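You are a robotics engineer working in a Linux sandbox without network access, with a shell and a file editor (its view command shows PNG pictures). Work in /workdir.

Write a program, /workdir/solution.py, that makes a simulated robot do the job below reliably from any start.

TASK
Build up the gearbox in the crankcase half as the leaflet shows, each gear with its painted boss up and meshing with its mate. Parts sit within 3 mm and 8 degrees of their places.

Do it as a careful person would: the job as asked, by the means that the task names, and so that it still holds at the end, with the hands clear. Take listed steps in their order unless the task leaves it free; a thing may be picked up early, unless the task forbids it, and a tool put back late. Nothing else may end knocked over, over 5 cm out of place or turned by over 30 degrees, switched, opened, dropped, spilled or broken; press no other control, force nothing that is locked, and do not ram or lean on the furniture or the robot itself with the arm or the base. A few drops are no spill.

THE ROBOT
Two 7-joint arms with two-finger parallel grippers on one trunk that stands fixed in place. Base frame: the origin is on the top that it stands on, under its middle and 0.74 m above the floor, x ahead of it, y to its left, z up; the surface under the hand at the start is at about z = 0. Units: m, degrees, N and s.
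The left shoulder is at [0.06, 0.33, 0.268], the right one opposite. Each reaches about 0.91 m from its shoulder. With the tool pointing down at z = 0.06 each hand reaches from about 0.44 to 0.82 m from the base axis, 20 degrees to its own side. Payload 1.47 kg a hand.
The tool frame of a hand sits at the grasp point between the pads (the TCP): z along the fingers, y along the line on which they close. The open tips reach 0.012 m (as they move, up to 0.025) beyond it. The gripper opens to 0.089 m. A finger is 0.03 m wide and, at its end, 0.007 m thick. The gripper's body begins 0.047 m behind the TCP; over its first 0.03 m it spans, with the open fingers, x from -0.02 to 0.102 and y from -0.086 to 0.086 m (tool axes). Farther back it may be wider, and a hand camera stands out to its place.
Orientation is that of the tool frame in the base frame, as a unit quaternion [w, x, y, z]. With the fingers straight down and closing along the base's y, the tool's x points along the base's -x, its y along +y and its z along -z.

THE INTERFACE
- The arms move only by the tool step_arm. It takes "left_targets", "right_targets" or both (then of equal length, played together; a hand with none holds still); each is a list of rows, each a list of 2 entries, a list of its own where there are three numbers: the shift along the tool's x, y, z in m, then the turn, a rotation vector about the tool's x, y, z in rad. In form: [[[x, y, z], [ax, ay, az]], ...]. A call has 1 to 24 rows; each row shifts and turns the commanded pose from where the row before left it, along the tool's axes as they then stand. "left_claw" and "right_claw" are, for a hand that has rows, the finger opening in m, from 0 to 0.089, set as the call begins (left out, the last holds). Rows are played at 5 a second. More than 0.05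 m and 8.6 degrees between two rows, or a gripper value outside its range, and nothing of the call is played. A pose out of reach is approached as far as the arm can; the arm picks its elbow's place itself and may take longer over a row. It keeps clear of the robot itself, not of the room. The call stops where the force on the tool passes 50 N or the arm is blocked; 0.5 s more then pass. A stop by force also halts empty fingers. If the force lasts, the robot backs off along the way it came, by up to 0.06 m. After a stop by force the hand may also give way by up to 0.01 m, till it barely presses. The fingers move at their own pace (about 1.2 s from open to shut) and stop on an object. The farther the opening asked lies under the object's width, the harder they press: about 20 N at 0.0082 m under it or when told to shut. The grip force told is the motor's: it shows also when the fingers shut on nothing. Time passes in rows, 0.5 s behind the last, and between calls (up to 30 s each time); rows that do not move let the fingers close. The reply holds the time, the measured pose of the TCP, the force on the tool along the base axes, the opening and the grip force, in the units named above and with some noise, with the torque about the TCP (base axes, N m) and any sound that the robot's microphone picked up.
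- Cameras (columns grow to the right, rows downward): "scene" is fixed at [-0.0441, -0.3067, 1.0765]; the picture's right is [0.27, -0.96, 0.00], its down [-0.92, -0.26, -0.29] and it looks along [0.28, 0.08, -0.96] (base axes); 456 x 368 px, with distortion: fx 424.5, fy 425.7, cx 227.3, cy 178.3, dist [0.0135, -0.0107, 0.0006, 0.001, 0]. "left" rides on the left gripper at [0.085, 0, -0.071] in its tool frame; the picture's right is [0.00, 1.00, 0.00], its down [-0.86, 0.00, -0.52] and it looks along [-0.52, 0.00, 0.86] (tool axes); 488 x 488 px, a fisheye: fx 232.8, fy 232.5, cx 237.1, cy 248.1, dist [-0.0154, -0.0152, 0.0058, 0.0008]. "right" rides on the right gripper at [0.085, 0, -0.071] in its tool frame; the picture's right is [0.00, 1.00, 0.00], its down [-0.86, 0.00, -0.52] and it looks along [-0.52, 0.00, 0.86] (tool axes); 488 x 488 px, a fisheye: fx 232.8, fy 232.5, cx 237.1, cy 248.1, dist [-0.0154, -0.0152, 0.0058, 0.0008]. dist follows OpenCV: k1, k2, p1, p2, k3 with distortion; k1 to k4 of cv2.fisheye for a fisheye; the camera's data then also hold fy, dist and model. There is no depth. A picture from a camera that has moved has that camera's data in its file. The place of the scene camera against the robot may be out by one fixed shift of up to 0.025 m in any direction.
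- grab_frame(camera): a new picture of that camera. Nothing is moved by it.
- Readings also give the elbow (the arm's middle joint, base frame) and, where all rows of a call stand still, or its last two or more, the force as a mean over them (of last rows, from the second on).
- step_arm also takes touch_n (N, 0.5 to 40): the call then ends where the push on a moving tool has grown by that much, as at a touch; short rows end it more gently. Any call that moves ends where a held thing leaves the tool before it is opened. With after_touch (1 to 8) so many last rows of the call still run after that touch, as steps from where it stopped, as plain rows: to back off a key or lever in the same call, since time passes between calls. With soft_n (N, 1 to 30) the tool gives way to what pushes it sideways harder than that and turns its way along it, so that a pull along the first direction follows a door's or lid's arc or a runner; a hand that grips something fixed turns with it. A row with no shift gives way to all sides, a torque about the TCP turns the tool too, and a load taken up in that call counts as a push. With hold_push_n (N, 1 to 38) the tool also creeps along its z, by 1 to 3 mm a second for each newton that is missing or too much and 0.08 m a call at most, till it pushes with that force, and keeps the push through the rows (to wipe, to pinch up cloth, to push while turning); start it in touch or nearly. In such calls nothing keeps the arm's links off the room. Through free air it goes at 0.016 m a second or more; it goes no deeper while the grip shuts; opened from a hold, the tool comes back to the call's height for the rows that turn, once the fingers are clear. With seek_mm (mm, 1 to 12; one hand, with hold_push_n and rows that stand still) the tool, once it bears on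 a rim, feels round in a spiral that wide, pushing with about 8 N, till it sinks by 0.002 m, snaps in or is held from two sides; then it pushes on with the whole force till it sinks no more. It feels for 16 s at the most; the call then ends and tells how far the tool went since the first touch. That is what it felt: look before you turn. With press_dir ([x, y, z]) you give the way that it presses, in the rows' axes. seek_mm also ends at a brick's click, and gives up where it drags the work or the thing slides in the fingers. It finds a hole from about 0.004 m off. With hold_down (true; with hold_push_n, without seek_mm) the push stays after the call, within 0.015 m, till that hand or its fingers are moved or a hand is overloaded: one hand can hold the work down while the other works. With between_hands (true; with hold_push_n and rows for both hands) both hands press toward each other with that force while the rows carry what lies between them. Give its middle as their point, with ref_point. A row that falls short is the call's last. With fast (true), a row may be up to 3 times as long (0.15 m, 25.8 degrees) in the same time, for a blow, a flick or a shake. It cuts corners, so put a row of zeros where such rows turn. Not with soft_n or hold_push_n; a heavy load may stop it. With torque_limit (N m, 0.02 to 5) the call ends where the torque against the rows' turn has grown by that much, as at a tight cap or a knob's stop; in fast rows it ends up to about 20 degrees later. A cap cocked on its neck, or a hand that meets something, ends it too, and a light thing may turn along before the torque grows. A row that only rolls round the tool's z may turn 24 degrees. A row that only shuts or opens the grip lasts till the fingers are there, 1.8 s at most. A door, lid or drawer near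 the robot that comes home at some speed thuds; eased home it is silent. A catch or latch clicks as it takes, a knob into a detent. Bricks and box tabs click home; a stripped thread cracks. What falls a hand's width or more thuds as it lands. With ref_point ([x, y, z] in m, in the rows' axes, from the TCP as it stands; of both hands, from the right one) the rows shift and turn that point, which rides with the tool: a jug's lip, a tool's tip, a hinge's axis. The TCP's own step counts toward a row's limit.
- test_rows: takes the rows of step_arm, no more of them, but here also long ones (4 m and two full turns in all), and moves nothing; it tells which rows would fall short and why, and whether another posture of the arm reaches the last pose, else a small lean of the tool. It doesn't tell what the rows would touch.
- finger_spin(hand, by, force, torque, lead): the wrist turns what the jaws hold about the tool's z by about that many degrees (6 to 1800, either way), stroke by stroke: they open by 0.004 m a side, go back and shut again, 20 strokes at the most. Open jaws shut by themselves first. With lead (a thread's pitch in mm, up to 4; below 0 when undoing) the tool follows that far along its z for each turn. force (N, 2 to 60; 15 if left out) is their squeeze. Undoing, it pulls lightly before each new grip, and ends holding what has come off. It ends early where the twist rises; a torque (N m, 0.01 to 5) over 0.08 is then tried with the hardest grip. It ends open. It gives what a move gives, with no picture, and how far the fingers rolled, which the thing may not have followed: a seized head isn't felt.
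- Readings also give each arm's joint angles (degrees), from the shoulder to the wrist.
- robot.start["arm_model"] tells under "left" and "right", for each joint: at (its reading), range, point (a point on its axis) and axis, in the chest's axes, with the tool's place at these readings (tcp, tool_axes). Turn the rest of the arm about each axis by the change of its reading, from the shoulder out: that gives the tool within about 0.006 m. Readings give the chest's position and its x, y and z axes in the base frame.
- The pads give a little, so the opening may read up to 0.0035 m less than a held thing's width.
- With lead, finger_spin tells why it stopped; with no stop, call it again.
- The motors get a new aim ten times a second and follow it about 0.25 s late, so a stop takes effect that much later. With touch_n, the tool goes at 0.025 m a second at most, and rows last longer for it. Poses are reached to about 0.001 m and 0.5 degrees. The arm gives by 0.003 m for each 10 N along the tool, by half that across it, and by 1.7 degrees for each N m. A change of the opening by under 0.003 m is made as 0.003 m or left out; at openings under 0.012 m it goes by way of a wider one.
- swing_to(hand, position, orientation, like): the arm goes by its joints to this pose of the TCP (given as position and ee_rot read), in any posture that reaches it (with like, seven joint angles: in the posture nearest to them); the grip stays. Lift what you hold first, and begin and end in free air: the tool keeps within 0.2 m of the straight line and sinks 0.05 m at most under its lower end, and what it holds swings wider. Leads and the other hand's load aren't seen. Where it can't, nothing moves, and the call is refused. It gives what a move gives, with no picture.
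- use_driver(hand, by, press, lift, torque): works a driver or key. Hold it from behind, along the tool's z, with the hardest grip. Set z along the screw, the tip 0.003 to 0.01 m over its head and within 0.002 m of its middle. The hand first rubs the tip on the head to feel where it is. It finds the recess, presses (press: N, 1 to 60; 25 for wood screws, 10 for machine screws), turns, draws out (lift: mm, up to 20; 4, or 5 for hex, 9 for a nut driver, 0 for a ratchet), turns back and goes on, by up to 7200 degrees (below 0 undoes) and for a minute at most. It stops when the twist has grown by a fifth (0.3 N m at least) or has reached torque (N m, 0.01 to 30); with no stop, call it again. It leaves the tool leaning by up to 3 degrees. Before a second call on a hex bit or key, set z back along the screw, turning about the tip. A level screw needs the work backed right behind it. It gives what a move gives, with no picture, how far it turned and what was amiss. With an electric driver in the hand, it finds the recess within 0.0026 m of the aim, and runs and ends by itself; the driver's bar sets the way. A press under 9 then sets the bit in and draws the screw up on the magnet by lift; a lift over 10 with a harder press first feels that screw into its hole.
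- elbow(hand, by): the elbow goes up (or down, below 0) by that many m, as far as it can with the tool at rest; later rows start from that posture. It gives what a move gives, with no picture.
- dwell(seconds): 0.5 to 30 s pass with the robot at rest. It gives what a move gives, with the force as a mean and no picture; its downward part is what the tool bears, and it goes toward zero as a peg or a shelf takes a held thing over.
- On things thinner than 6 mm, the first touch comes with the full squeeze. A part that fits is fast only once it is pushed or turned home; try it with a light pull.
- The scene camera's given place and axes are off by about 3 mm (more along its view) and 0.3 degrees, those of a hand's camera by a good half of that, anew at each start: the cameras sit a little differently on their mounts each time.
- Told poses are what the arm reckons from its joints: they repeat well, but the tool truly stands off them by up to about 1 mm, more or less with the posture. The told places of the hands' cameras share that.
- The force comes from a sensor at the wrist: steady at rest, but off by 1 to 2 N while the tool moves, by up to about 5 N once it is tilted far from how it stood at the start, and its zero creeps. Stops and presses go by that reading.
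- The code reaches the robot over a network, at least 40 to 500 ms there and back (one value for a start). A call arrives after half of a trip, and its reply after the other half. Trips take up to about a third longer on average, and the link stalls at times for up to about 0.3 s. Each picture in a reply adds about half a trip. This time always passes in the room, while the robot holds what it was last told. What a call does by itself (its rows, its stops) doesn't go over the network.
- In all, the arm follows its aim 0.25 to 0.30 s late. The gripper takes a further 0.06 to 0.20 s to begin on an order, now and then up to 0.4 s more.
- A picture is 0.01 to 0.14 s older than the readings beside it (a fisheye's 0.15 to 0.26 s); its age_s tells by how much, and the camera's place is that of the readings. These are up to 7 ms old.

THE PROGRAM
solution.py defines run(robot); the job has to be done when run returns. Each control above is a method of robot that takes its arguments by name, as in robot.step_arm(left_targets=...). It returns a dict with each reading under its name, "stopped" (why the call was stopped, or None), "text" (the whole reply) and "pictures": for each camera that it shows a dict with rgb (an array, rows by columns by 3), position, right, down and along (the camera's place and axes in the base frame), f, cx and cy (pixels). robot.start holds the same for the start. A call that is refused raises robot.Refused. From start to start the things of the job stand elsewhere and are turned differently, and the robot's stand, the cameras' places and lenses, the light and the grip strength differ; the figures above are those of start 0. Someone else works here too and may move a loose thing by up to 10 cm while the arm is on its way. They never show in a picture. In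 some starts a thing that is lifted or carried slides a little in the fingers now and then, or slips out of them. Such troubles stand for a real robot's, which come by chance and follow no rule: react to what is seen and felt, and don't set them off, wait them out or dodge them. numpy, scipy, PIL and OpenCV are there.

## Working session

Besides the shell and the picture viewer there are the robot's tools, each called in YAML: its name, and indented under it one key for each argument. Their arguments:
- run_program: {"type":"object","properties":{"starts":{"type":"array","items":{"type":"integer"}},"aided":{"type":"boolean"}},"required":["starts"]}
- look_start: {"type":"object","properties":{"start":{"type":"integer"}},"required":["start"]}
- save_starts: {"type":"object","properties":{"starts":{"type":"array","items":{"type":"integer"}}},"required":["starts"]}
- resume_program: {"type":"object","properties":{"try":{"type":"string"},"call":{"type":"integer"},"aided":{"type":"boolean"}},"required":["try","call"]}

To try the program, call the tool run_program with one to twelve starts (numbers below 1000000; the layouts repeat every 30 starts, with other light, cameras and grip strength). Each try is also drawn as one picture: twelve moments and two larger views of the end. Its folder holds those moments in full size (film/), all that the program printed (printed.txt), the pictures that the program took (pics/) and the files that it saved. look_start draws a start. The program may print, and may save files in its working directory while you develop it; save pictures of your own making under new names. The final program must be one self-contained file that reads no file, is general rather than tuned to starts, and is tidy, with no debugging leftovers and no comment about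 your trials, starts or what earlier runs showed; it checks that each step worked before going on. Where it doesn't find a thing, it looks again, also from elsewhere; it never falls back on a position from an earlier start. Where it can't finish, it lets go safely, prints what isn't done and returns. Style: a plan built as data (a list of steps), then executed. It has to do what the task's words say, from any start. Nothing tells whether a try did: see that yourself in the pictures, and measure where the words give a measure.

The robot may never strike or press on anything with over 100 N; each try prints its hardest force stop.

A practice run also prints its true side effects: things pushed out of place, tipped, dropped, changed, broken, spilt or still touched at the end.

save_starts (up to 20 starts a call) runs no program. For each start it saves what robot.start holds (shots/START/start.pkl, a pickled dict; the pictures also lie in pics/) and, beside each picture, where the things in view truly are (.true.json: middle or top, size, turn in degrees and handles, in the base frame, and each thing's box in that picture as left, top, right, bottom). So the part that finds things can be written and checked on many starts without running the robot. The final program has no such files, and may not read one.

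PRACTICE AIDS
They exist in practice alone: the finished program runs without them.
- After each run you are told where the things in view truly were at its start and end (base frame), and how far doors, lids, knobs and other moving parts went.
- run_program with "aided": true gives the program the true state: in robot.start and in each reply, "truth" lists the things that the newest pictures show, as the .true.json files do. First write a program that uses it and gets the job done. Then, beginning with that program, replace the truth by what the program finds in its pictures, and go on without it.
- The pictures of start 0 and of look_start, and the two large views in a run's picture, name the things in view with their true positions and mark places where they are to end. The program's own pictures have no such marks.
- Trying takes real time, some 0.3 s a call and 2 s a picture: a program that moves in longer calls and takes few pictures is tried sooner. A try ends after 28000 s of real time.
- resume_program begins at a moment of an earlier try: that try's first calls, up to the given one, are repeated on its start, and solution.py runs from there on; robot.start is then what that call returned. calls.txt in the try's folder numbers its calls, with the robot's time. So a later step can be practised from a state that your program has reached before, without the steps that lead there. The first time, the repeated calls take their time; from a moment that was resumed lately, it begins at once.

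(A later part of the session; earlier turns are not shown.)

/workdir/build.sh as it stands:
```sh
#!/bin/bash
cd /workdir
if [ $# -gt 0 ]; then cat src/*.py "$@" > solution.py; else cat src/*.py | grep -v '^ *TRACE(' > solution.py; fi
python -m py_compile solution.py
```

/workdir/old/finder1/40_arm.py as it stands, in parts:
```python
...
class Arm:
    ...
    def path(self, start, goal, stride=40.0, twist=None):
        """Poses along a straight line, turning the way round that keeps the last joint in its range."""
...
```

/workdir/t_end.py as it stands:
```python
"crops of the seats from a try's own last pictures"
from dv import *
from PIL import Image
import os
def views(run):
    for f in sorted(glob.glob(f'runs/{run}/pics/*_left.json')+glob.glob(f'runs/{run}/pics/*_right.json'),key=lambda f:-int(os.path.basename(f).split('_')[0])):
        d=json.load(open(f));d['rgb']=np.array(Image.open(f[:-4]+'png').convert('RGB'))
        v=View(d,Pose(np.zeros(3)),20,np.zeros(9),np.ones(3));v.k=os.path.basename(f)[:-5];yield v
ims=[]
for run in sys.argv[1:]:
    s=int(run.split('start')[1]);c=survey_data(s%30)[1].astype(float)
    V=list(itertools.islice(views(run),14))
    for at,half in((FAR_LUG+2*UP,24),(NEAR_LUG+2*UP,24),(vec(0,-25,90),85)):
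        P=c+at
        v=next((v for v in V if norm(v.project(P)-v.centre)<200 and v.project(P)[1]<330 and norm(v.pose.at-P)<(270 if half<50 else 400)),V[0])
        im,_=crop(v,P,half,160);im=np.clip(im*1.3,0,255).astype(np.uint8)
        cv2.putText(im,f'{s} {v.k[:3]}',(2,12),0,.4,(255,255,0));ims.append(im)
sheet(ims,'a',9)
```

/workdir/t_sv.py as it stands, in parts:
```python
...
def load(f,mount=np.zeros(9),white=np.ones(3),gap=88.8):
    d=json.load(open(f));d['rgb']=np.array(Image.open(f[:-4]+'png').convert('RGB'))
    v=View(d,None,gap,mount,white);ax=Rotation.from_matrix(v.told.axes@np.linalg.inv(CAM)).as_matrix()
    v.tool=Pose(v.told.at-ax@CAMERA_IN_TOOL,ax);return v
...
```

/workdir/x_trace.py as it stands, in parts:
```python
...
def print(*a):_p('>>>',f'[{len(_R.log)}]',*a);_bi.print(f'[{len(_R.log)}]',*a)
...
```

```bash
cd /workdir && for r in 045_start187 045_start217; do echo $r; grep -n "swing_to\|elbow" runs/$r/calls.txt | tr '\n' ';' | cut -c1-1500; echo; tail -1 runs/$r/calls.txt; done; ls runs/045_start187/pics | tail -60 | tr '\n' ' '; cat runs/045_start187/pics/611_*.json
```

```text
045_start187
11:11 29.2 s elbow;16:16 41.1 s elbow;19:19 46.0 s elbow;38:38 94.2 s elbow;47:47 135.5 s elbow;54:54 149.9 s elbow;80:80 204.1 s elbow;91:91 227.7 s elbow;96:96 238.0 s elbow;99:99 242.6 s elbow;101:101 244.4 s elbow;105:105 253.6 s elbow;112:112 269.0 s elbow;182:182 411.9 s elbow;184:184 413.7 s elbow;347:347 769.7 s elbow;362:362 797.5 s elbow;378:378 832.6 s elbow;394:394 877.6 s elbow;406:406 902.7 s elbow;409:409 913.7 s elbow;411:411 915.5 s elbow;414:414 920.8 s elbow;421:421 935.5 s elbow;439:439 981.4 s elbow;442:442 988.6 s elbow;445:445 995.4 s elbow;448:448 1001.5 s elbow;451:451 1017.2 s elbow;453:453 1019.0 s elbow;456:456 1026.2 s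 elbow;463:463 1042.9 s elbow;467:467 1054.4 s elbow;469:469 1056.1 s elbow;485:485 1098.6 s elbow;497:497 1141.1 s elbow;507:507 1163.0 s elbow;511:511 1173.3 s elbow;524:524 1198.7 s elbow;545:545 1239.4 s elbow;548:548 1243.6 s elbow;554:554 1264.0 s elbow;

556 1268.0 s step_arm
045_start217
15:15 35.4 s elbow;36:36 81.9 s elbow;77:77 192.4 s elbow;88:88 213.8 s elbow;93:93 224.1 s elbow;96:96 228.2 s elbow;98:98 229.5 s elbow;102:102 238.2 s elbow;109:109 251.9 s elbow;178:178 376.2 s elbow;180:180 377.5 s elbow;339:339 687.9 s elbow;381:381 773.6 s elbow;385:385 782.7 s elbow;399:399 812.3 s elbow;402:402 822.8 s elbow;404:404 824.1 s elbow;407:407 829.0 s elbow;414:414 841.9 s elbow;424:424 859.2 s elbow;442:442 908.8 s elbow;443:443 910.1 s elbow;445:445 918.6 s swing_to;457:457 952.6 s elbow;486:486 1028.0 s elbow;496:496 1050.8 s elbow;509:509 1075.3 s elbow;512:512 1080.8 s elbow;532:532 1116.7 s elbow;535:535 1120.3 s elbow;

542 1141.5 s step_arm
434_right.json 434_right.png 436_right.json 436_right.png 447_right.json 447_right.png 459_right.json 459_right.png 464_right.json 464_right.png 467_right.json 467_right.png 476_right.json 476_right.png 484_right.json 484_right.png 490_left.json 490_left.png 493_left.json 493_left.png 497_left.json 497_left.png 500_left.json 500_left.png 503_left.json 503_left.png 508_left.json 508_left.png 511_left.json 511_left.png 534_left.json 534_left.png 547_right.json 547_right.png 549_right.json 549_right.png 552_right.json 552_right.png 554_right.json 554_right.png 558_right.json 558_right.png 560_right.json 560_right.png 573_right.json 573_right.png 582_right.json 582_right.png 585_right.json 585_right.png 588_right.json 588_right.png 590_right.json 590_right.png 598_right.json 598_right.png 607_right.json 607_right.png 611_right.json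 611_right.png {"position": [0.1851, -0.0195, 0.2364], "right": [-0.5358, 0.8443, 0.0058], "down": [0.7236, 0.4556, 0.5184], "along": [0.4351, 0.282, -0.8551], "f": 232.8, "cx": 237.1, "cy": 248.1, "fy": 232.5, "dist": [-0.0154, -0.0152, 0.0058, 0.0008], "model": "fisheye", "age_s": 0.189}
```

```bash
cd /workdir && cat tr.sh; ./build.sh x_trace.py
```

```text
#!/bin/bash
# tr.sh run from to
awk -v a=$2 -v b=$3 '{if(match($0,/\[[0-9]+\]/)){k=substr($0,RSTART+1,RLENGTH-2)+0} if(k>=a&&k<=b)print}' /workdir/runs/$1/trace.txt | grep -vE "${4:-\] (mouth|push|tamp)}" | sed 's/  */ /g' | cut -c1-190
```

run_program:
  starts: [187,217]
  aided: true

```text
start 187: the program ran to its end; ended at 1193 s after 514 calls; force stops 0; side effects: none; picture: runs/046_start187/film.png
truly, at the start (base frame, m): shaft bearing middle [0.203, 0.383, 0.018], turned 157.0 degrees; shaft bearing middle [0.186, 0.141, 0.018], turned -110.0 degrees; main shaft middle [0.365, 0.317, 0.064], turned 81.0 degrees; lay shaft middle [0.411, 0.285, 0.065], turned -90.0 degrees; white marked lay gear middle [0.416, -0.176, 0.02], turned 11.0 degrees; red marked main gear middle [0.367, 0.222, 0.02], turned 26.0 degrees; red marked lay gear middle [0.3, -0.312, 0.02], turned -10.0 degrees; yellow marked main gear middle [0.302, 0.291, 0.02], turned -114.0 degrees; yellow marked lay gear middle [0.308, -0.18, 0.02], turned -90.0 degrees; blue marked main gear middle [0.333, 0.385, 0.02], turned -90.0 degrees; blue marked lay gear middle [0.287, -0.243, 0.02], turned -92.0 degrees; thrust washer middle [0.248, 0.24, 0.021], turned -90.0 degrees; thrust washer middle [0.248, 0.3, 0.021], turned -90.0 degrees; shift drum middle [0.264, 0.369, 0.058], turned 119.0 degrees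; kick start spindle middle [0.311, 0.22, 0.026], turned -89.0 degrees; oil strainer middle [0.193, -0.18, 0.029], turned -90.0 degrees
truly, at the end (base frame, m): shaft bearing middle [0.319, 0.047, 0.056], turned -56.0 degrees; main shaft middle [0.319, 0.047, 0.09], turned 4.0 degrees; lay shaft middle [0.319, 0.005, 0.09], turned -131.0 degrees; white marked lay gear middle [0.32, 0.005, 0.071], turned 112.0 degrees; red marked main gear middle [0.319, 0.047, 0.087], turned -31.0 degrees; red marked lay gear middle [0.319, 0.005, 0.087], turned 64.0 degrees; yellow marked main gear middle [0.319, 0.047, 0.103], turned -154.0 degrees; yellow marked lay gear middle [0.319, 0.005, 0.103], turned -38.0 degrees; blue marked main gear middle [0.319, 0.047, 0.119], turned -166.0 degrees; blue marked lay gear middle [0.319, 0.005, 0.119], turned -43.0 degrees; thrust washer middle [0.319, 0.046, 0.128], turned -92.0 degrees; thrust washer middle [0.319, 0.005, 0.128], turned -105.0 degrees; shift drum middle [0.379, 0.029, 0.084], turned 89.0 degrees; kick start spindle middle [0.307, -0.053, 0.082], turned 30.0 degrees; oil strainer middle [0.263, 0.04, 0.053], turned -90.0 degrees; hollow dowel middle [0.245, -0.062, 0.06], turned -29.0 degrees
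[147] white lay gear (picture 4): it is not where it was
[514] The gearbox is built up.
[514] sim 1192 cpu 71 mem 272

start 217: the program ran to its end; ended at 1047 s after 503 calls; force stops 0; side effects: none; picture: runs/046_start217/film.png
truly, at the start (base frame, m): shaft bearing middle [0.203, 0.383, 0.018], turned 157.0 degrees; shaft bearing middle [0.186, 0.141, 0.018], turned -110.0 degrees; main shaft middle [0.365, 0.317, 0.064], turned 81.0 degrees; lay shaft middle [0.411, 0.285, 0.065], turned -90.0 degrees; white marked lay gear middle [0.416, -0.176, 0.02], turned 11.0 degrees; red marked main gear middle [0.367, 0.222, 0.02], turned 26.0 degrees; red marked lay gear middle [0.3, -0.312, 0.02], turned -10.0 degrees; yellow marked main gear middle [0.302, 0.291, 0.02], turned -114.0 degrees; yellow marked lay gear middle [0.308, -0.18, 0.02], turned -90.0 degrees; blue marked main gear middle [0.333, 0.385, 0.02], turned -90.0 degrees; blue marked lay gear middle [0.287, -0.243, 0.02], turned -92.0 degrees; thrust washer middle [0.248, 0.24, 0.021], turned -90.0 degrees; thrust washer middle [0.248, 0.3, 0.021], turned -90.0 degrees; shift drum middle [0.264, 0.369, 0.058], turned 119.0 degrees; kick start spindle middle [0.311, 0.22, 0.026], turned -89.0 degrees; oil strainer middle [0.193, -0.18, 0.029], turned -90.0 degrees
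truly, at the end (base frame, m): shaft bearing middle [0.319, 0.047, 0.056], turned -58.0 degrees; main shaft middle [0.319, 0.047, 0.09], turned 4.0 degrees; lay shaft middle [0.319, 0.005, 0.09], turned -134.0 degrees; white marked lay gear middle [0.319, 0.004, 0.071], turned 16.0 degrees; red marked lay gear middle [0.319, 0.005, 0.087], turned 59.0 degrees; yellow marked lay gear middle [0.319, 0.005, 0.103], turned -33.0 degrees; blue marked main gear middle [0.319, 0.047, 0.119], turned 168.0 degrees; blue marked lay gear middle [0.319, 0.005, 0.119], turned -29.0 degrees; thrust washer middle [0.319, 0.047, 0.128], turned -94.0 degrees; thrust washer middle [0.319, 0.005, 0.128], turned -97.0 degrees; shift drum middle [0.379, 0.029, 0.084], turned 97.0 degrees; kick start spindle middle [0.307, -0.053, 0.082], turned 29.0 degrees; oil strainer middle [0.263, 0.04, 0.053], turned -90.0 degrees; hollow dowel middle [0.244, -0.062, 0.06], turned 40.0 degrees; hollow dowel middle [0.394, 0.135, 0.06], turned -74.0 degrees; blue work shirt middle [0.316, 0.586, 0.048], its own corners (two of the hem, then the upper outer ends) [[0.309, 0.68, 0.008], [0.336, 0.575, 0.006], [0.187, 0.667, 0.016], [0.377, 0.655, 0.005]], the middle of its top edge [0.283, 0.475, 0.008], 12% lying open
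[428] near dowel (picture 10): it lies otherwise than it seemed
[503] The gearbox is built up.
[503] sim 1047 cpu 88 mem 274
```

```bash
cd /workdir && ./build.sh && ./tr.sh 046_start217 380 470 | head -50; python - <<'EOF'
import json,glob,os
for r in ('045_start187','045_start217'):
    print(r)
    for f in sorted(glob.glob(f'runs/{r}/pics/*.json'),key=lambda f:int(os.path.basename(f).split('_')[0])):
        k=int(os.path.basename(f).split('_')[0])
        if 440<k<575:
            d=json.load(open(f));print(os.path.basename(f)[:-5],d['position'],d['along'])
EOF
```

```text
 [381] held [-1.9 0. 1. ] tilt 0.7 sc 0.51 true d[-0.5 0.5 -2. ] t0
 [384] down [ 39. 21. -34. 155. 92. 101. -172.] 198 left 16.3 F [0.1 2.3 0. ] xy [ 0.5 -1.6]
 ! 386 stopped in row 6 (right hand): it sank and bears again, or is held from two sides; the commanded pose is now t
 [386] seek [ 37. 27. -32. 153. 94. 104. -175.] 179 left -1.9 F [-0.2 2.6 0.7] xy [0.5 1.3]
 [392] clear right True raise_elbow [ 167. 22. -148. 154. 82. 68. -154.]
 [394] seat rise -1 sc 0.62 at0 0.62 share 0.95 true d[-0.9 -0.1 0.2] t0
== [396] carry t809 dowel seat right cost 3.9 grip w10,9.8,15,4.0,180 at [ 141. -289. 10.] lean 15 tilt 0 twist -13>-44
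 [402] inspect [ 0.4 -0.4 0. ] tilt 0.0 score 0.79 0.85 was 0.64 
 [405] closed gap 9.9 force 24.6 off [ 0.3 0.5 -0.3]
 [410] held [ 0.5 0.2 -1.7] tilt 0.0 sc 0.59 
 [413] down left 1.8 F [0.2 1.3 0.8] xy [ 0.8 -0. ]
 [419] seat rise 0 sc 0.53 at0 0.53 share 0.72 
== [422] carry t862 dowel seat left cost 9.7 grip w10,12.5,90,-4.1,180 at [-192. -173. 5.] lean 0 tilt 90 twist -92>47
 [428] inspect [1.5 7. 0.7] tilt 94.1 score 0.77 0.77 was 0.67 
>>> [428] near dowel (picture 10): it lies otherwise than it seemed
== [432] carry t899 dowel ASIDE [ 75. -272. 17.] t90 right cost 10.1 grip w10,42.2,265,-0.2,180 at [-190. -166. 6.] lean 1 tilt 94 twist -76>-18
 [436] inspect [-0.5 0.7 -0.7] tilt 90.0 score 0.79 0.76 was 0.67 
 [439] closed gap 9.9 force 25.2 off [-0.5 0.7 1.2]
 [443] held [-0. 0.3 0.2] tilt 0.5 sc 0.78 
== [449] carry t932 dowel seat right cost 8.9 grip w10,12.5,90,-4.1,180 at [ 65. -272. 17.] lean 0 tilt 90 twist -18>110
 [453] inspect [-0.1 -0. -0. ] tilt 90.0 score 0.68 0.69 was 0.67 
 [456] closed gap 9.6 force 24.6 off [ 0.3 -0.5 0.8]
 [464] held [-1.1 -0. -0. ] tilt 0.3 sc 0.59 
 [467] down [ -3. 31. 6. 146. 68. 89. -175.] 154 left 5.5 F [ 0.1 1.8 -0.4] xy [ 0.4 -1. ]
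045_start187
447_right [0.3149, -0.1396, 0.2405] [-0.0733, 0.8545, -0.5143]
459_right [0.2975, 0.0558, 0.2568] [0.0475, -0.5153, -0.8557]
464_right [0.4694, -0.1587, 0.2455] [-0.0607, -0.5165, -0.8541]
467_right [0.5215, -0.2403, 0.1576] [-0.2793, -0.0122, -0.9602]
476_right [0.4601, 0.1499, 0.2149] [-0.2622, -0.0662, -0.9627]
484_right [0.5, 0.1624, 0.2002] [-0.4973, -0.1353, -0.857]
490_left [0.1107, -0.1696, 0.2459] [0.0555, 0.5159, -0.8549]
493_left [0.0526, -0.0516, 0.2853] [0.3667, -0.3638, -0.8563]
497_left [0.0418, -0.1621, 0.2854] [0.3995, 0.3291, -0.8556]
500_left [0.1932, -0.2061, 0.2854] [-0.3302, 0.3983, -0.8558]
503_left [0.2124, -0.0647, 0.2855] [-0.4229, -0.2964, -0.8564]
508_left [0.1103, -0.171, 0.2455] [0.0753, 0.5148, -0.854]
511_left [0.0245, -0.1189, 0.1268] [0.5183, 0.0168, -0.8551]
534_left [0.0249, -0.1197, 0.1261] [0.5186, 0.0095, -0.855]
547_right [0.1112, -0.035, 0.2451] [0.1023, -0.507, -0.8558]
549_right [0.0258, -0.1211, 0.1272] [0.5161, 0.0111, -0.8565]
552_right [0.1371, -0.034, 0.2453] [-0.0543, -0.5106, -0.8581]
554_right [0.2036, -0.1139, 0.1268] [-0.5395, -0.0277, -0.8415]
558_right [0.1114, -0.0352, 0.2463] [0.0998, -0.5051, -0.8573]
560_right [0.0252, -0.1213, 0.1269] [0.5197, 0.0141, -0.8542]
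573_right [0.2841, -0.1454, 0.1999] [-0.3677, 0.7769, -0.5111]
045_start217
447_right [0.2959, 0.0579, 0.2564] [0.0373, -0.5155, -0.856]
452_right [0.4786, -0.1585, 0.2457] [-0.1285, -0.503, -0.8547]
455_right [0.5173, -0.2455, 0.1581] [-0.2792, 0.0186, -0.96]
464_right [0.4577, 0.1522, 0.2163] [-0.2706, -0.0675, -0.9603]
473_right [0.4974, 0.1638, 0.1993] [-0.5064, -0.1308, -0.8524]
479_left [0.1137, -0.17, 0.2462] [0.0502, 0.513, -0.8569]
482_left [0.0247, -0.1314, 0.1271] [0.5158, 0.0353, -0.8559]
497_left [0.0229, -0.1302, 0.1274] [0.5117, 0.0345, -0.8585]
510_right [0.1045, -0.0431, 0.2465] [0.1217, -0.498, -0.8586]
512_right [0.0228, -0.1318, 0.1278] [0.5155, 0.032, -0.8563]
523_right [0.1046, -0.0434, 0.2452] [0.1341, -0.5024, -0.8542]
525_right [0.023, -0.1368, 0.1269] [0.5164, 0.0476, -0.855]
535_right [0.1037, -0.0432, 0.2463] [0.14, -0.497, -0.8564]
538_right [0.0227, -0.1394, 0.1278] [0.5146, 0.0537, -0.8557]
550_right [0.2813, -0.1431, 0.1995] [-0.3642, 0.7745, -0.5172]
559_right [0.353, -0.0827, 0.2481] [-0.4688, 0.2243, -0.8543]
562_right [0.2267, -0.1694, 0.2001] [0.0571, 0.5122, -0.857]
567_right [0.2154, -0.0835, 0.2456] [-0.0948, -0.5074, -0.8566]
569_right [0.2753, -0.1793, 0.1619] [-0.5162, -0.0028, -0.8564]
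```

```bash
cd /workdir && cmp solution.py old/final_045.py && echo same
```

```text
same
```

run_program:
  starts: [180,181,182,183,184,185,186,188,189,190,191,192]

```text
start 180: the program ran to its end; ended at 779 s after 449 calls; force stops 0; side effects: none; picture: runs/047_start180/film.png
truly, at the start (base frame, m): shaft bearing middle [0.092, 0.025, 0.006], turned 144.0 degrees; shaft bearing middle [0.285, 0.076, 0.018], turned 180.0 degrees; main shaft middle [0.461, -0.065, 0.065], turned -90.0 degrees; lay shaft middle [0.461, -0.015, 0.065], turned -90.0 degrees; white marked lay gear middle [0.448, -0.48, 0.02], turned -90.0 degrees; red marked main gear middle [0.358, -0.046, 0.02], turned -101.0 degrees; red marked lay gear middle [0.474, -0.628, 0.02], turned -25.0 degrees; yellow marked main gear middle [0.358, 0.02, 0.02], turned -75.0 degrees; yellow marked lay gear middle [0.351, -0.465, 0.02], turned -173.0 degrees; blue marked main gear middle [0.383, 0.085, 0.02], turned -90.0 degrees; blue marked lay gear middle [0.371, -0.58, 0.02], turned -105.0 degrees; thrust washer middle [0.298, -0.06, 0.021], turned -90.0 degrees; thrust washer middle [0.298, 0.0, 0.021], turned -90.0 degrees; shift drum middle [0.506, 0.041, 0.046], turned -178.0 degrees; kick start spindle middle [0.461, 0.088, 0.062], turned -90.0 degrees; oil strainer middle [0.243, -0.48, 0.029], turned -90.0 degrees
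truly, at the end (base frame, m): shaft bearing middle [0.369, -0.295, 0.056], turned 45.0 degrees; shaft bearing middle [0.369, -0.253, 0.056], turned -156.0 degrees; main shaft middle [0.37, -0.253, 0.09], turned -154.0 degrees; lay shaft middle [0.369, -0.295, 0.09], turned -70.0 degrees; white marked lay gear middle [0.37, -0.295, 0.071], turned -110.0 degrees; red marked main gear middle [0.37, -0.253, 0.087], turned -88.0 degrees; red marked lay gear middle [0.369, -0.295, 0.087], turned 82.0 degrees; yellow marked main gear middle [0.369, -0.253, 0.103], turned -77.0 degrees; yellow marked lay gear middle [0.37, -0.295, 0.103], turned -65.0 degrees; blue marked main gear middle [0.37, -0.253, 0.119], turned -92.0 degrees; blue marked lay gear middle [0.369, -0.295, 0.119], turned 17.0 degrees; thrust washer middle [0.37, -0.295, 0.128], turned -81.0 degrees; thrust washer middle [0.37, -0.253, 0.128], turned -83.0 degrees; shift drum middle [0.43, -0.271, 0.084], turned 167.0 degrees; kick start spindle middle [0.357, -0.353, 0.082], turned -86.0 degrees; oil strainer middle [0.313, -0.26, 0.053], turned -90.0 degrees
The gearbox is built up.

start 181: the program ran to its end; ended at 912 s after 474 calls; force stops 0; side effects: none; picture: runs/047_start181/film.png
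truly, at the start (base frame, m): shaft bearing middle [0.085, -0.055, 0.006], turned 118.0 degrees; shaft bearing middle [0.169, 0.051, 0.018], turned 86.0 degrees; main shaft middle [0.411, 0.185, 0.065], turned -90.0 degrees; lay shaft middle [0.411, 0.235, 0.065], turned -90.0 degrees; white marked lay gear middle [0.398, -0.23, 0.02], turned -90.0 degrees; red marked main gear middle [0.329, 0.22, 0.02], turned 177.0 degrees; red marked lay gear middle [0.408, -0.362, 0.02], turned 116.0 degrees; yellow marked main gear middle [0.466, 0.292, 0.014], turned 160.0 degrees; yellow marked lay gear middle [0.308, -0.23, 0.02], turned -90.0 degrees; blue marked main gear middle [0.349, 0.321, 0.02], turned -4.0 degrees; blue marked lay gear middle [0.329, -0.301, 0.02], turned -172.0 degrees; thrust washer middle [0.248, 0.19, 0.021], turned -90.0 degrees; thrust washer middle [0.248, 0.25, 0.021], turned -90.0 degrees; shift drum middle [0.273, 0.214, 0.058], turned 41.0 degrees; kick start spindle middle [0.411, 0.338, 0.062], turned -90.0 degrees; oil strainer middle [0.193, -0.23, 0.029], turned -90.0 degrees
truly, at the end (base frame, m): shaft bearing middle [0.319, -0.003, 0.056], turned 49.0 degrees; main shaft middle [0.319, -0.003, 0.09], turned -111.0 degrees; lay shaft middle [0.319, -0.045, 0.09], turned -126.0 degrees; white marked lay gear middle [0.32, -0.045, 0.071], turned -22.0 degrees; red marked lay gear middle [0.319, -0.045, 0.087], turned -140.0 degrees; yellow marked lay gear middle [0.319, -0.045, 0.103], turned -26.0 degrees; blue marked main gear middle [0.319, -0.003, 0.119], turned -94.0 degrees; blue marked lay gear middle [0.319, -0.044, 0.119], turned -78.0 degrees; thrust washer middle [0.319, -0.044, 0.128], turned -72.0 degrees;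 thrust washer middle [0.319, -0.003, 0.128], turned -124.0 degrees; shift drum middle [0.379, -0.021, 0.084], turned -17.0 degrees; kick start spindle middle [0.307, -0.103, 0.082], turned -165.0 degrees; oil strainer middle [0.263, -0.01, 0.053], turned 90.0 degrees; hollow dowel middle [0.245, -0.111, 0.06], turned -150.0 degrees; hollow dowel middle [0.393, 0.085, 0.06], turned 94.0 degrees; blue work shirt middle [0.321, 0.527, 0.048], its own corners (two of the hem, then the upper outer ends) [[0.312, 0.621, 0.008], [0.341, 0.516, 0.006], [0.19, 0.605, 0.016], [0.381, 0.597, 0.005]], the middle of its top edge [0.289, 0.415, 0.008], 12% lying open
yellow main gear (picture 6): it lies otherwise than it seemed
near dowel (picture 10): the fingers met something
The gearbox is built up.

start 182: the program ran to its end; ended at 1062 s after 556 calls; force stops 0; side effects: none; picture: runs/047_start182/film.png
truly, at the start (base frame, m): shaft bearing middle [0.196, -0.018, 0.018], turned 24.0 degrees; shaft bearing middle [0.241, 0.333, 0.018], turned 20.0 degrees; main shaft middle [0.398, 0.381, 0.064], turned 65.0 degrees; lay shaft middle [0.462, 0.285, 0.065], turned -90.0 degrees; white marked lay gear middle [0.446, -0.159, 0.02], turned -30.0 degrees; red marked main gear middle [0.425, 0.22, 0.02], turned 89.0 degrees; red marked lay gear middle [0.511, -0.303, 0.016], turned 118.0 degrees; yellow marked main gear middle [0.379, 0.305, 0.02], turned -80.0 degrees; yellow marked lay gear middle [0.347, -0.186, 0.02], turned -147.0 degrees; blue marked main gear middle [0.311, 0.394, 0.02], turned -20.0 degrees; blue marked lay gear middle [0.414, -0.306, 0.02], turned 168.0 degrees; thrust washer middle [0.298, 0.24, 0.021], turned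 -90.0 degrees; thrust washer middle [0.298, 0.3, 0.021], turned -90.0 degrees; shift drum middle [0.321, 0.246, 0.058], turned 86.0 degrees; kick start spindle middle [0.389, 0.362, 0.026], turned -108.0 degrees; oil strainer middle [0.243, -0.18, 0.029], turned -90.0 degrees
truly, at the end (base frame, m): shaft bearing middle [0.369, 0.047, 0.056], turned -26.0 degrees; main shaft middle [0.369, 0.047, 0.09], turned 15.0 degrees; lay shaft middle [0.37, 0.005, 0.09], turned -142.0 degrees; white marked lay gear middle [0.37, 0.005, 0.071], turned 32.0 degrees; red marked main gear middle [0.369, 0.047, 0.087], turned 30.0 degrees; red marked lay gear middle [0.37, 0.005, 0.087], turned -167.0 degrees; yellow marked main gear middle [0.369, 0.047, 0.103], turned -151.0 degrees; yellow marked lay gear middle [0.37, 0.005, 0.103], turned -64.0 degrees; blue marked main gear middle [0.369, 0.047, 0.119], turned -136.0 degrees; blue marked lay gear middle [0.37, 0.005, 0.119], turned -107.0 degrees; thrust washer middle [0.37, 0.005, 0.128], turned -103.0 degrees; thrust washer middle [0.37, 0.047, 0.128], turned 111.0 degrees; shift drum middle [0.429, 0.029, 0.084], turned 43.0 degrees; kick start spindle middle [0.357, -0.053, 0.082], turned 115.0 degrees; oil strainer middle [0.313, 0.04, 0.053], turned -89.0 degrees; hollow dowel middle [0.444, 0.135, 0.06], turned -131.0 degrees
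main shaft's bearing (picture 2): it is not where it was
kick start spindle (picture 9): the left arm finds no way back
The gearbox is built up.

start 183: the program ran to its end; ended at 945 s after 490 calls; force stops 0; side effects: none; picture: runs/047_start183/film.png
truly, at the start (base frame, m): shaft bearing middle [0.09, 0.003, 0.006], turned -155.0 degrees; shaft bearing middle [0.162, -0.014, 0.018], turned 85.0 degrees; main shaft middle [0.446, 0.349, 0.064], turned 27.0 degrees; lay shaft middle [0.411, 0.235, 0.065], turned -90.0 degrees; white marked lay gear middle [0.398, -0.23, 0.02], turned -90.0 degrees; red marked main gear middle [0.467, 0.292, 0.008], turned -89.0 degrees; red marked lay gear middle [0.443, -0.323, 0.02], turned 117.0 degrees; yellow marked main gear middle [0.345, 0.327, 0.02], turned -27.0 degrees; yellow marked lay gear middle [0.308, -0.23, 0.02], turned -90.0 degrees; blue marked main gear middle [0.254, 0.347, 0.02], turned -107.0 degrees; blue marked lay gear middle [0.288, -0.348, 0.02], turned 76.0 degrees; thrust washer middle [0.248, 0.19, 0.021], turned -90.0 degrees; thrust washer middle [0.248, 0.25, 0.021], turned -90.0 degrees; shift drum middle [0.298, 0.208, 0.058], turned 36.0 degrees; kick start spindle middle [0.285, 0.283, 0.056], turned -21.0 degrees; oil strainer middle [0.193, -0.23, 0.029], turned -90.0 degrees
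truly, at the end (base frame, m): shaft bearing middle [0.319, -0.003, 0.056], turned 124.0 degrees; main shaft middle [0.319, -0.003, 0.09], turned -33.0 degrees; lay shaft middle [0.319, -0.045, 0.09], turned -129.0 degrees; white marked lay gear middle [0.32, -0.045, 0.071], turned -22.0 degrees; red marked main gear middle [0.319, -0.003, 0.087], turned 152.0 degrees; red marked lay gear middle [0.32, -0.045, 0.087], turned -164.0 degrees; yellow marked main gear middle [0.319, -0.003, 0.103], turned -58.0 degrees; yellow marked lay gear middle [0.319, -0.045, 0.103], turned -28.0 degrees; blue marked main gear middle [0.319, -0.003, 0.119], turned -148.0 degrees; blue marked lay gear middle [0.319, -0.045, 0.119], turned -173.0 degrees; thrust washer middle [0.319, -0.003, 0.128], turned -57.0 degrees; thrust washer middle [0.319, -0.045, 0.128], turned -87.0 degrees; shift drum middle [0.379, -0.021, 0.084], turned -13.0 degrees; kick start spindle middle [0.307, -0.103, 0.082], turned -84.0 degrees; oil strainer middle [0.263, -0.01, 0.053], turned 91.0 degrees; hollow dowel middle [0.394, 0.085, 0.06], turned -65.0 degrees
red lay gear (picture 5): it is not where it was
blue main gear (picture 7): the fingers met something
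The gearbox is built up.

start 184: the program ran to its end; ended at 851 s after 463 calls; force stops 0; side effects: none; picture: runs/047_start184/film.png
truly, at the start (base frame, m): shaft bearing middle [0.166, 0.019, 0.018], turned -53.0 degrees; shaft bearing middle [0.247, 0.333, 0.018], turned 20.0 degrees; main shaft middle [0.461, 0.28, 0.052], turned 126.0 degrees; lay shaft middle [0.411, 0.185, 0.065], turned -90.0 degrees; white marked lay gear middle [0.398, -0.28, 0.02], turned -90.0 degrees; red marked main gear middle [0.373, 0.147, 0.02], turned 167.0 degrees; red marked lay gear middle [0.441, -0.406, 0.02], turned -98.0 degrees; yellow marked main gear middle [0.333, 0.21, 0.02], turned -89.0 degrees; yellow marked lay gear middle [0.308, -0.28, 0.02], turned -90.0 degrees; blue marked main gear middle [0.333, 0.285, 0.02], turned -90.0 degrees; blue marked lay gear middle [0.308, -0.375, 0.02], turned -90.0 degrees; thrust washer middle [0.248, 0.14, 0.021], turned -90.0 degrees; thrust washer middle [0.248, 0.201, 0.021], turned -91.0 degrees; shift drum middle [0.321, 0.177, 0.029], turned 82.0 degrees; kick start spindle middle [0.411, 0.288, 0.062], turned -90.0 degrees; oil strainer middle [0.193, -0.28, 0.029], turned -90.0 degrees
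truly, at the end (base frame, m): shaft bearing middle [0.319, -0.053, 0.056], turned -90.0 degrees; main shaft middle [0.319, -0.053, 0.09], turned 76.0 degrees; lay shaft middle [0.319, -0.095, 0.09], turned -123.0 degrees; white marked lay gear middle [0.319, -0.095, 0.071], turned -14.0 degrees; red marked lay gear middle [0.32, -0.095, 0.087], turned 13.0 degrees; yellow marked lay gear middle [0.319, -0.095, 0.103], turned -11.0 degrees; blue marked main gear middle [0.319, -0.053, 0.119], turned -100.0 degrees; blue marked lay gear middle [0.319, -0.095, 0.119], turned -7.0 degrees; thrust washer middle [0.319, -0.053, 0.128], turned -82.0 degrees; thrust washer middle [0.319, -0.095, 0.128], turned -96.0 degrees; shift drum middle [0.379, -0.071, 0.084], turned 136.0 degrees; kick start spindle middle [0.307, -0.153, 0.082], turned -162.0 degrees; oil strainer middle [0.263, -0.06, 0.053], turned 91.0 degrees; hollow dowel middle [0.245, -0.161, 0.06], turned 80.0 degrees; hollow dowel middle [0.394, 0.035, 0.06], turned -172.0 degrees; blue work shirt middle [0.312, 0.497, 0.048], its own corners (two of the hem, then the upper outer ends) [[0.305, 0.592, 0.008], [0.331, 0.486, 0.006], [0.182, 0.578, 0.016], [0.373, 0.566, 0.005]], the middle of its top edge [0.277, 0.386, 0.008], 12% lying open
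The gearbox is built up.

start 185: the program ran to its end; ended at 966 s after 528 calls; force stops 0; side effects: none; picture: runs/047_start185/film.png
truly, at the start (base frame, m): shaft bearing middle [0.141, 0.199, 0.018], turned 85.0 degrees; shaft bearing middle [0.163, 0.487, 0.018], turned 2.0 degrees; main shaft middle [0.439, 0.44, 0.064], turned 24.0 degrees; lay shaft middle [0.412, 0.385, 0.065], turned -90.0 degrees; white marked lay gear middle [0.398, -0.08, 0.02], turned -90.0 degrees; red marked main gear middle [0.333, 0.335, 0.02], turned -90.0 degrees; red marked lay gear middle [0.46, -0.192, 0.017], turned 26.0 degrees; yellow marked main gear middle [0.352, 0.419, 0.02], turned -128.0 degrees; yellow marked lay gear middle [0.317, -0.102, 0.02], turned 59.0 degrees; blue marked main gear middle [0.358, 0.504, 0.02], turned -178.0 degrees; blue marked lay gear middle [0.304, -0.196, 0.02], turned -177.0 degrees; thrust washer middle [0.248, 0.34, 0.021], turned -90.0 degrees; thrust washer middle [0.248, 0.4, 0.021], turned -90.0 degrees; shift drum middle [0.251, 0.469, 0.058], turned -147.0 degrees; kick start spindle middle [0.283, 0.349, 0.056], turned 62.0 degrees; oil strainer middle [0.193, -0.08, 0.029], turned -90.0 degrees
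truly, at the end (base frame, m): shaft bearing middle [0.319, 0.147, 0.056], turned -83.0 degrees; main shaft middle [0.319, 0.147, 0.09], turned -67.0 degrees; lay shaft middle [0.319, 0.105, 0.09], turned -149.0 degrees; white marked lay gear middle [0.319, 0.105, 0.071], turned -8.0 degrees; red marked main gear middle [0.319, 0.147, 0.087], turned -147.0 degrees; red marked lay gear middle [0.319, 0.105, 0.087], turned 105.0 degrees; yellow marked main gear middle [0.319, 0.147, 0.103], turned 162.0 degrees; yellow marked lay gear middle [0.319, 0.105, 0.103], turned 110.0 degrees; blue marked main gear middle [0.319, 0.147, 0.119], turned 45.0 degrees; blue marked lay gear middle [0.319, 0.105, 0.119], turned -144.0 degrees; thrust washer middle [0.319, 0.105, 0.128], turned 115.0 degrees; thrust washer middle [0.319, 0.147, 0.128], turned -95.0 degrees; shift drum middle [0.379, 0.129, 0.084], turned 167.0 degrees; kick start spindle middle [0.307, 0.047, 0.082], turned -17.0 degrees; oil strainer middle [0.263, 0.14, 0.053], turned -90.0 degrees; hollow dowel middle [0.245, 0.038, 0.06], turned -35.0 degrees
main shaft's bearing (picture 2): it is not where it was
white lay gear (picture 4): it slipped out of the fingers
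lay shaft's thrust washer (picture 8): it slipped out of the fingers
The gearbox is built up.

start 186: the program ran to its end; ended at 937 s after 462 calls; force stops 0; side effects: none; picture: runs/047_start186/film.png
truly, at the start (base frame, m): shaft bearing middle [0.217, 0.35, 0.018], turned 69.0 degrees; shaft bearing middle [0.18, -0.032, 0.018], turned -58.0 degrees; main shaft middle [0.462, 0.236, 0.052], turned -38.0 degrees; lay shaft middle [0.411, 0.235, 0.065], turned -90.0 degrees; white marked lay gear middle [0.398, -0.23, 0.02], turned -90.0 degrees; red marked main gear middle [0.346, 0.201, 0.02], turned 86.0 degrees; red marked lay gear middle [0.398, -0.325, 0.02], turned -90.0 degrees; yellow marked main gear middle [0.333, 0.26, 0.02], turned -90.0 degrees; yellow marked lay gear middle [0.309, -0.207, 0.02], turned -126.0 degrees; blue marked main gear middle [0.353, 0.345, 0.02], turned -169.0 degrees; blue marked lay gear middle [0.331, -0.336, 0.02], turned 95.0 degrees; thrust washer middle [0.248, 0.19, 0.021], turned -90.0 degrees; thrust washer middle [0.248, 0.253, 0.021], turned -90.0 degrees; shift drum middle [0.465, 0.289, 0.046], turned 178.0 degrees; kick start spindle middle [0.249, 0.231, 0.064], turned 146.0 degrees; oil strainer middle [0.193, -0.23, 0.029], turned -90.0 degrees
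truly, at the end (base frame, m): shaft bearing middle [0.319, -0.003, 0.056], turned -21.0 degrees; main shaft middle [0.319, -0.003, 0.09], turned -134.0 degrees; lay shaft middle [0.319, -0.045, 0.09], turned -127.0 degrees; white marked lay gear middle [0.32, -0.045, 0.071], turned 9.0 degrees; red marked main gear middle [0.319, -0.003, 0.087], turned 11.0 degrees; red marked lay gear middle [0.32, -0.045, 0.087], turned 9.0 degrees; yellow marked lay gear middle [0.32, -0.045, 0.103], turned -72.0 degrees; blue marked main gear middle [0.319, -0.003, 0.119], turned -148.0 degrees; blue marked lay gear middle [0.32, -0.045, 0.119], turned -141.0 degrees; thrust washer middle [0.319, -0.004, 0.128], turned -84.0 degrees; thrust washer middle [0.319, -0.045, 0.128], turned -86.0 degrees; shift drum middle [0.379, -0.021, 0.084], turned 166.0 degrees; kick start spindle middle [0.307, -0.103, 0.082], turned 102.0 degrees; oil strainer middle [0.263, -0.01, 0.053], turned 91.0 degrees; hollow dowel middle [0.245, -0.112, 0.06], turned 6.0 degrees; hollow dowel middle [0.394, 0.085, 0.06], turned -113.0 degrees
The gearbox is built up.

start 188: the program ran to its end; ended at 2546 s after 1113 calls; force stops 0; side effects: none; picture: runs/047_start188/film.png
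truly, at the start (base frame, m): shaft bearing middle [0.244, 0.055, 0.018], turned 8.0 degrees; shaft bearing middle [0.078, 0.195, 0.006], turned 75.0 degrees; main shaft middle [0.461, 0.235, 0.065], turned -90.0 degrees; lay shaft middle [0.462, 0.285, 0.065], turned -90.0 degrees; white marked lay gear middle [0.468, -0.186, 0.02], turned 96.0 degrees; red marked main gear middle [0.351, 0.229, 0.02], turned 81.0 degrees; red marked lay gear middle [0.486, -0.291, 0.02], turned -180.0 degrees; yellow marked main gear middle [0.318, 0.399, 0.02], turned -13.0 degrees; yellow marked lay gear middle [0.346, -0.171, 0.02], turned -139.0 degrees; blue marked main gear middle [0.404, 0.326, 0.02], turned 97.0 degrees; blue marked lay gear middle [0.343, -0.26, 0.02], turned -179.0 degrees; thrust washer middle [0.298, 0.24, 0.021], turned -90.0 degrees; thrust washer middle [0.298, 0.3, 0.021], turned -90.0 degrees; shift drum middle [0.317, 0.309, 0.058], turned -71.0 degrees; kick start spindle middle [0.506, 0.376, 0.044], turned -142.0 degrees; oil strainer middle [0.243, -0.18, 0.029], turned -90.0 degrees
truly, at the end (base frame, m): main shaft middle [0.369, 0.047, 0.09], turned -134.0 degrees; lay shaft middle [0.369, 0.005, 0.09], turned -138.0 degrees; white marked lay gear middle [0.369, 0.005, 0.071], turned 167.0 degrees; red marked lay gear middle [0.369, 0.005, 0.087], turned -86.0 degrees; yellow marked lay gear middle [0.369, 0.005, 0.103], turned -111.0 degrees; blue marked main gear middle [0.369, 0.047, 0.119], turned 100.0 degrees; blue marked lay gear middle [0.369, 0.005, 0.119], turned -109.0 degrees; thrust washer middle [0.369, 0.047, 0.128], turned -95.0 degrees; thrust washer middle [0.369, 0.005, 0.128], turned -96.0 degrees; shift drum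 middle [0.429, 0.029, 0.084], turned -77.0 degrees; kick start spindle middle [0.357, -0.053, 0.082], turned 141.0 degrees; oil strainer middle [0.313, 0.04, 0.053], turned -90.0 degrees; hollow dowel middle [0.295, -0.061, 0.06], turned -142.0 degrees; hollow dowel middle [0.444, 0.135, 0.06], turned 15.0 degrees; blue work shirt middle [0.347, 0.59, 0.048], its own corners (two of the hem, then the upper outer ends) [[0.346, 0.685, 0.008], [0.366, 0.578, 0.006], [0.223, 0.679, 0.016], [0.412, 0.655, 0.005]], the middle of its top edge [0.306, 0.481, 0.008], 12% lying open; orange washing basket middle [0.324, 0.584, 0.043], turned -94.0 degrees
blue main gear (picture 7): it slipped out of the fingers
blue main gear (picture 7): no grip on it is in reach
blue main gear (picture 7): the right arm falls short
blue main gear (picture 7): no grip on it is in reach
blue main gear (picture 7): the right arm falls short
blue main gear (picture 7): the fingers did not close on it
blue main gear (picture 7): no grip on it is in reach
blue main gear (picture 7): the left arm falls short
blue main gear (picture 7): the fingers did not close on it
blue main gear (picture 7): it lies otherwise than it seemed
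blue main gear (picture 7): it lies otherwise than it seemed
blue main gear (picture 7): it lies otherwise than it seemed
The gearbox is built up.

start 189: the program ran to its end; ended at 981 s after 478 calls; force stops 0; side effects: none; picture: runs/047_start189/film.png
truly, at the start (base frame, m): shaft bearing middle [0.148, -0.072, 0.006], turned -60.0 degrees; shaft bearing middle [0.24, 0.121, 0.018], turned 149.0 degrees; main shaft middle [0.461, 0.135, 0.065], turned -90.0 degrees; lay shaft middle [0.462, 0.185, 0.065], turned -90.0 degrees; white marked lay gear middle [0.442, -0.294, 0.02], turned 103.0 degrees; red marked main gear middle [0.383, 0.135, 0.02], turned -90.0 degrees; red marked lay gear middle [0.448, -0.375, 0.02], turned -90.0 degrees; yellow marked main gear middle [0.383, 0.21, 0.02], turned -90.0 degrees; yellow marked lay gear middle [0.355, -0.309, 0.02], turned 175.0 degrees; blue marked main gear middle [0.357, 0.285, 0.02], turned 152.0 degrees; blue marked lay gear middle [0.337, -0.427, 0.02], turned 53.0 degrees; thrust washer middle [0.298, 0.14, 0.021], turned -90.0 degrees; thrust washer middle [0.298, 0.2, 0.021], turned -90.0 degrees; shift drum middle [0.511, 0.214, 0.046], turned -143.0 degrees; kick start spindle middle [0.382, 0.283, 0.032], turned 54.0 degrees; oil strainer middle [0.243, -0.28, 0.029], turned -90.0 degrees
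truly, at the end (base frame, m): shaft bearing middle [0.369, -0.053, 0.056], turned 112.0 degrees; main shaft middle [0.369, -0.053, 0.09], turned -109.0 degrees; lay shaft middle [0.369, -0.095, 0.09], turned -126.0 degrees; white marked lay gear middle [0.37, -0.095, 0.071], turned 179.0 degrees; red marked main gear middle [0.369, -0.053, 0.087], turned -146.0 degrees; red marked lay gear middle [0.37, -0.095, 0.087], turned 13.0 degrees; yellow marked main gear middle [0.369, -0.053, 0.103], turned -125.0 degrees; yellow marked lay gear middle [0.37, -0.095, 0.103], turned -107.0 degrees; blue marked main gear middle [0.369, -0.053, 0.119], turned 138.0 degrees; blue marked lay gear middle [0.369, -0.096, 0.119], turned 155.0 degrees; thrust washer middle [0.37, -0.053, 0.128], turned -94.0 degrees; thrust washer middle [0.37, -0.095, 0.128], turned -108.0 degrees; shift drum middle [0.429, -0.071, 0.084], turned -153.0 degrees; kick start spindle middle [0.357, -0.153, 0.082], turned -1.0 degrees; oil strainer middle [0.313, -0.06, 0.053], turned -90.0 degrees; hollow dowel middle [0.295, -0.162, 0.06], turned -141.0 degrees
blue lay gear (picture 7): it slipped out of the fingers
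The gearbox is built up.

start 190: the program ran to its end; ended at 1033 s after 467 calls; force stops 0; side effects: none; picture: runs/047_start190/film.png
truly, at the start (base frame, m): shaft bearing middle [0.125, -0.089, 0.012], turned -46.0 degrees; shaft bearing middle [0.21, 0.311, 0.018], turned 45.0 degrees; main shaft middle [0.411, 0.185, 0.065], turned -90.0 degrees; lay shaft middle [0.411, 0.235, 0.065], turned -90.0 degrees; white marked lay gear middle [0.398, -0.23, 0.02], turned -90.0 degrees; red marked main gear middle [0.3, 0.19, 0.02], turned -75.0 degrees; red marked lay gear middle [0.417, -0.315, 0.02], turned 121.0 degrees; yellow marked main gear middle [0.333, 0.26, 0.02], turned -90.0 degrees; yellow marked lay gear middle [0.314, -0.187, 0.02], turned 86.0 degrees; blue marked main gear middle [0.333, 0.335, 0.02], turned -90.0 degrees; blue marked lay gear middle [0.307, -0.366, 0.02], turned -148.0 degrees; thrust washer middle [0.248, 0.19, 0.021], turned -90.0 degrees; thrust washer middle [0.248, 0.25, 0.021], turned -90.0 degrees; shift drum middle [0.46, 0.275, 0.046], turned 127.0 degrees; kick start spindle middle [0.273, 0.259, 0.056], turned 73.0 degrees; oil strainer middle [0.193, -0.23, 0.029], turned -90.0 degrees
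truly, at the end (base frame, m): shaft bearing middle [0.32, -0.003, 0.056], turned 62.0 degrees; main shaft middle [0.319, -0.003, 0.09], turned -105.0 degrees; lay shaft middle [0.319, -0.045, 0.09], turned -124.0 degrees; white marked lay gear middle [0.319, -0.045, 0.071], turned -15.0 degrees; red marked main gear middle [0.319, -0.003, 0.087], turned -145.0 degrees; red marked lay gear middle [0.319, -0.045, 0.087], turned -140.0 degrees; yellow marked lay gear middle [0.32, -0.045, 0.103], turned 121.0 degrees; blue marked main gear middle [0.319, -0.003, 0.119], turned -121.0 degrees; blue marked lay gear middle [0.32, -0.045, 0.119], turned -28.0 degrees; thrust washer middle [0.319, -0.003, 0.128], turned -99.0 degrees; thrust washer middle [0.319, -0.045, 0.128], turned -100.0 degrees; shift drum middle [0.379, -0.021, 0.084], turned 122.0 degrees; kick start spindle middle [0.307, -0.103, 0.082], turned 19.0 degrees; oil strainer middle [0.263, -0.01, 0.053], turned 91.0 degrees; hollow dowel middle [0.245, -0.111, 0.06], turned -128.0 degrees; hollow dowel middle [0.394, 0.085, 0.06], turned -82.0 degrees
The gearbox is built up.

start 191: the program ran to its end; ended at 992 s after 513 calls; force stops 0; side effects: none; picture: runs/047_start191/film.png
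truly, at the start (base frame, m): shaft bearing middle [0.103, -0.046, 0.006], turned 118.0 degrees; shaft bearing middle [0.231, 0.007, 0.018], turned -27.0 degrees; main shaft middle [0.302, 0.255, 0.064], turned -59.0 degrees; lay shaft middle [0.461, 0.185, 0.065], turned -90.0 degrees; white marked lay gear middle [0.457, -0.26, 0.02], turned 141.0 degrees; red marked main gear middle [0.4, 0.136, 0.02], turned -143.0 degrees; red marked lay gear middle [0.496, -0.375, 0.02], turned 22.0 degrees; yellow marked main gear middle [0.383, 0.21, 0.02], turned -90.0 degrees; yellow marked lay gear middle [0.358, -0.28, 0.02], turned -90.0 degrees; blue marked main gear middle [0.392, 0.3, 0.02], turned 59.0 degrees; blue marked lay gear middle [0.384, -0.409, 0.02], turned 175.0 degrees; thrust washer middle [0.298, 0.14, 0.021], turned -90.0 degrees; thrust washer middle [0.298, 0.2, 0.021], turned -90.0 degrees; shift drum middle [0.323, 0.198, 0.058], turned -96.0 degrees; kick start spindle middle [0.517, 0.265, 0.044], turned -171.0 degrees; oil strainer middle [0.243, -0.28, 0.029], turned -90.0 degrees
truly, at the end (base frame, m): shaft bearing middle [0.369, -0.053, 0.056], turned 45.0 degrees; main shaft middle [0.369, -0.053, 0.09], turned -77.0 degrees; lay shaft middle [0.369, -0.095, 0.09], turned -121.0 degrees; white marked lay gear middle [0.37, -0.095, 0.071], turned -142.0 degrees; red marked main gear middle [0.369, -0.053, 0.087], turned 176.0 degrees; red marked lay gear middle [0.37, -0.095, 0.087], turned 126.0 degrees; yellow marked main gear middle [0.369, -0.053, 0.103], turned -126.0 degrees; yellow marked lay gear middle [0.369, -0.095, 0.103], turned -18.0 degrees; blue marked main gear middle [0.369, -0.053, 0.119], turned 69.0 degrees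; blue marked lay gear middle [0.369, -0.095, 0.119], turned -87.0 degrees; thrust washer middle [0.369, -0.053, 0.128], turned -95.0 degrees; thrust washer middle [0.37, -0.095, 0.128], turned -95.0 degrees; shift drum middle [0.429, -0.071, 0.084], turned -160.0 degrees; kick start spindle middle [0.357, -0.153, 0.082], turned 127.0 degrees; oil strainer middle [0.313, -0.06, 0.053], turned -89.0 degrees; hollow dowel middle [0.295, -0.162, 0.06], turned 146.0 degrees
main shaft's bearing (picture 2): it is not where it was
main shaft (picture 3): it slipped out of the fingers
The gearbox is built up.

start 192: the program ran to its end; ended at 984 s after 519 calls; force stops 0; side effects: none; picture: runs/047_start192/film.png
truly, at the start (base frame, m): shaft bearing middle [0.094, -0.09, 0.006], turned -138.0 degrees; shaft bearing middle [0.166, 0.202, 0.018], turned 24.0 degrees; main shaft middle [0.466, 0.254, 0.052], turned 168.0 degrees; lay shaft middle [0.411, 0.235, 0.065], turned -90.0 degrees; white marked lay gear middle [0.405, -0.205, 0.02], turned -162.0 degrees; red marked main gear middle [0.251, 0.302, 0.02], turned -40.0 degrees; red marked lay gear middle [0.435, -0.374, 0.02], turned 108.0 degrees; yellow marked main gear middle [0.333, 0.26, 0.02], turned -90.0 degrees; yellow marked lay gear middle [0.308, -0.23, 0.02], turned -90.0 degrees; blue marked main gear middle [0.319, 0.338, 0.02], turned 71.0 degrees; blue marked lay gear middle [0.283, -0.362, 0.02], turned -124.0 degrees; thrust washer middle [0.248, 0.19, 0.021], turned -90.0 degrees; thrust washer middle [0.248, 0.25, 0.021], turned -90.0 degrees; shift drum middle [0.288, 0.184, 0.058], turned 159.0 degrees; kick start spindle middle [0.411, 0.338, 0.062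], turned -90.0 degrees; oil strainer middle [0.193, -0.23, 0.029], turned -90.0 degrees
truly, at the end (base frame, m): shaft bearing middle [0.319, -0.003, 0.056], turned 180.0 degrees; main shaft middle [0.319, -0.003, 0.09], turned 127.0 degrees; lay shaft middle [0.319, -0.045, 0.09], turned -131.0 degrees; white marked lay gear middle [0.319, -0.046, 0.071], turned -91.0 degrees; red marked lay gear middle [0.319, -0.045, 0.087], turned -169.0 degrees; yellow marked main gear middle [0.32, -0.003, 0.103], turned -135.0 degrees; yellow marked lay gear middle [0.319, -0.045, 0.103], turned -28.0 degrees; blue marked main gear middle [0.319, -0.003, 0.119], turned 37.0 degrees; blue marked lay gear middle [0.319, -0.046, 0.119], turned -17.0 degrees; thrust washer middle [0.319, -0.045, 0.128], turned -83.0 degrees; thrust washer middle [0.319, -0.003, 0.128], turned -90.0 degrees; shift drum middle [0.379, -0.021, 0.084], turned 178.0 degrees; kick start spindle middle [0.307, -0.103, 0.082], turned -167.0 degrees; oil strainer middle [0.263, -0.01, 0.053], turned 91.0 degrees; hollow dowel middle [0.244, -0.112, 0.06], turned -46.0 degrees; hollow dowel middle [0.394, 0.085, 0.06], turned -26.0 degrees
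lay shaft's bearing (picture 2): it is not where it was
lay shaft's bearing (picture 2): the fingers met something
red main gear (picture 5): the fingers met something
The gearbox is built up.
```

```bash
cd /workdir && export OMP_NUM_THREADS=1 OPENBLAS_NUM_THREADS=1
python t_end.py $(ls runs | grep ^047)
```

```text
(no output)
```

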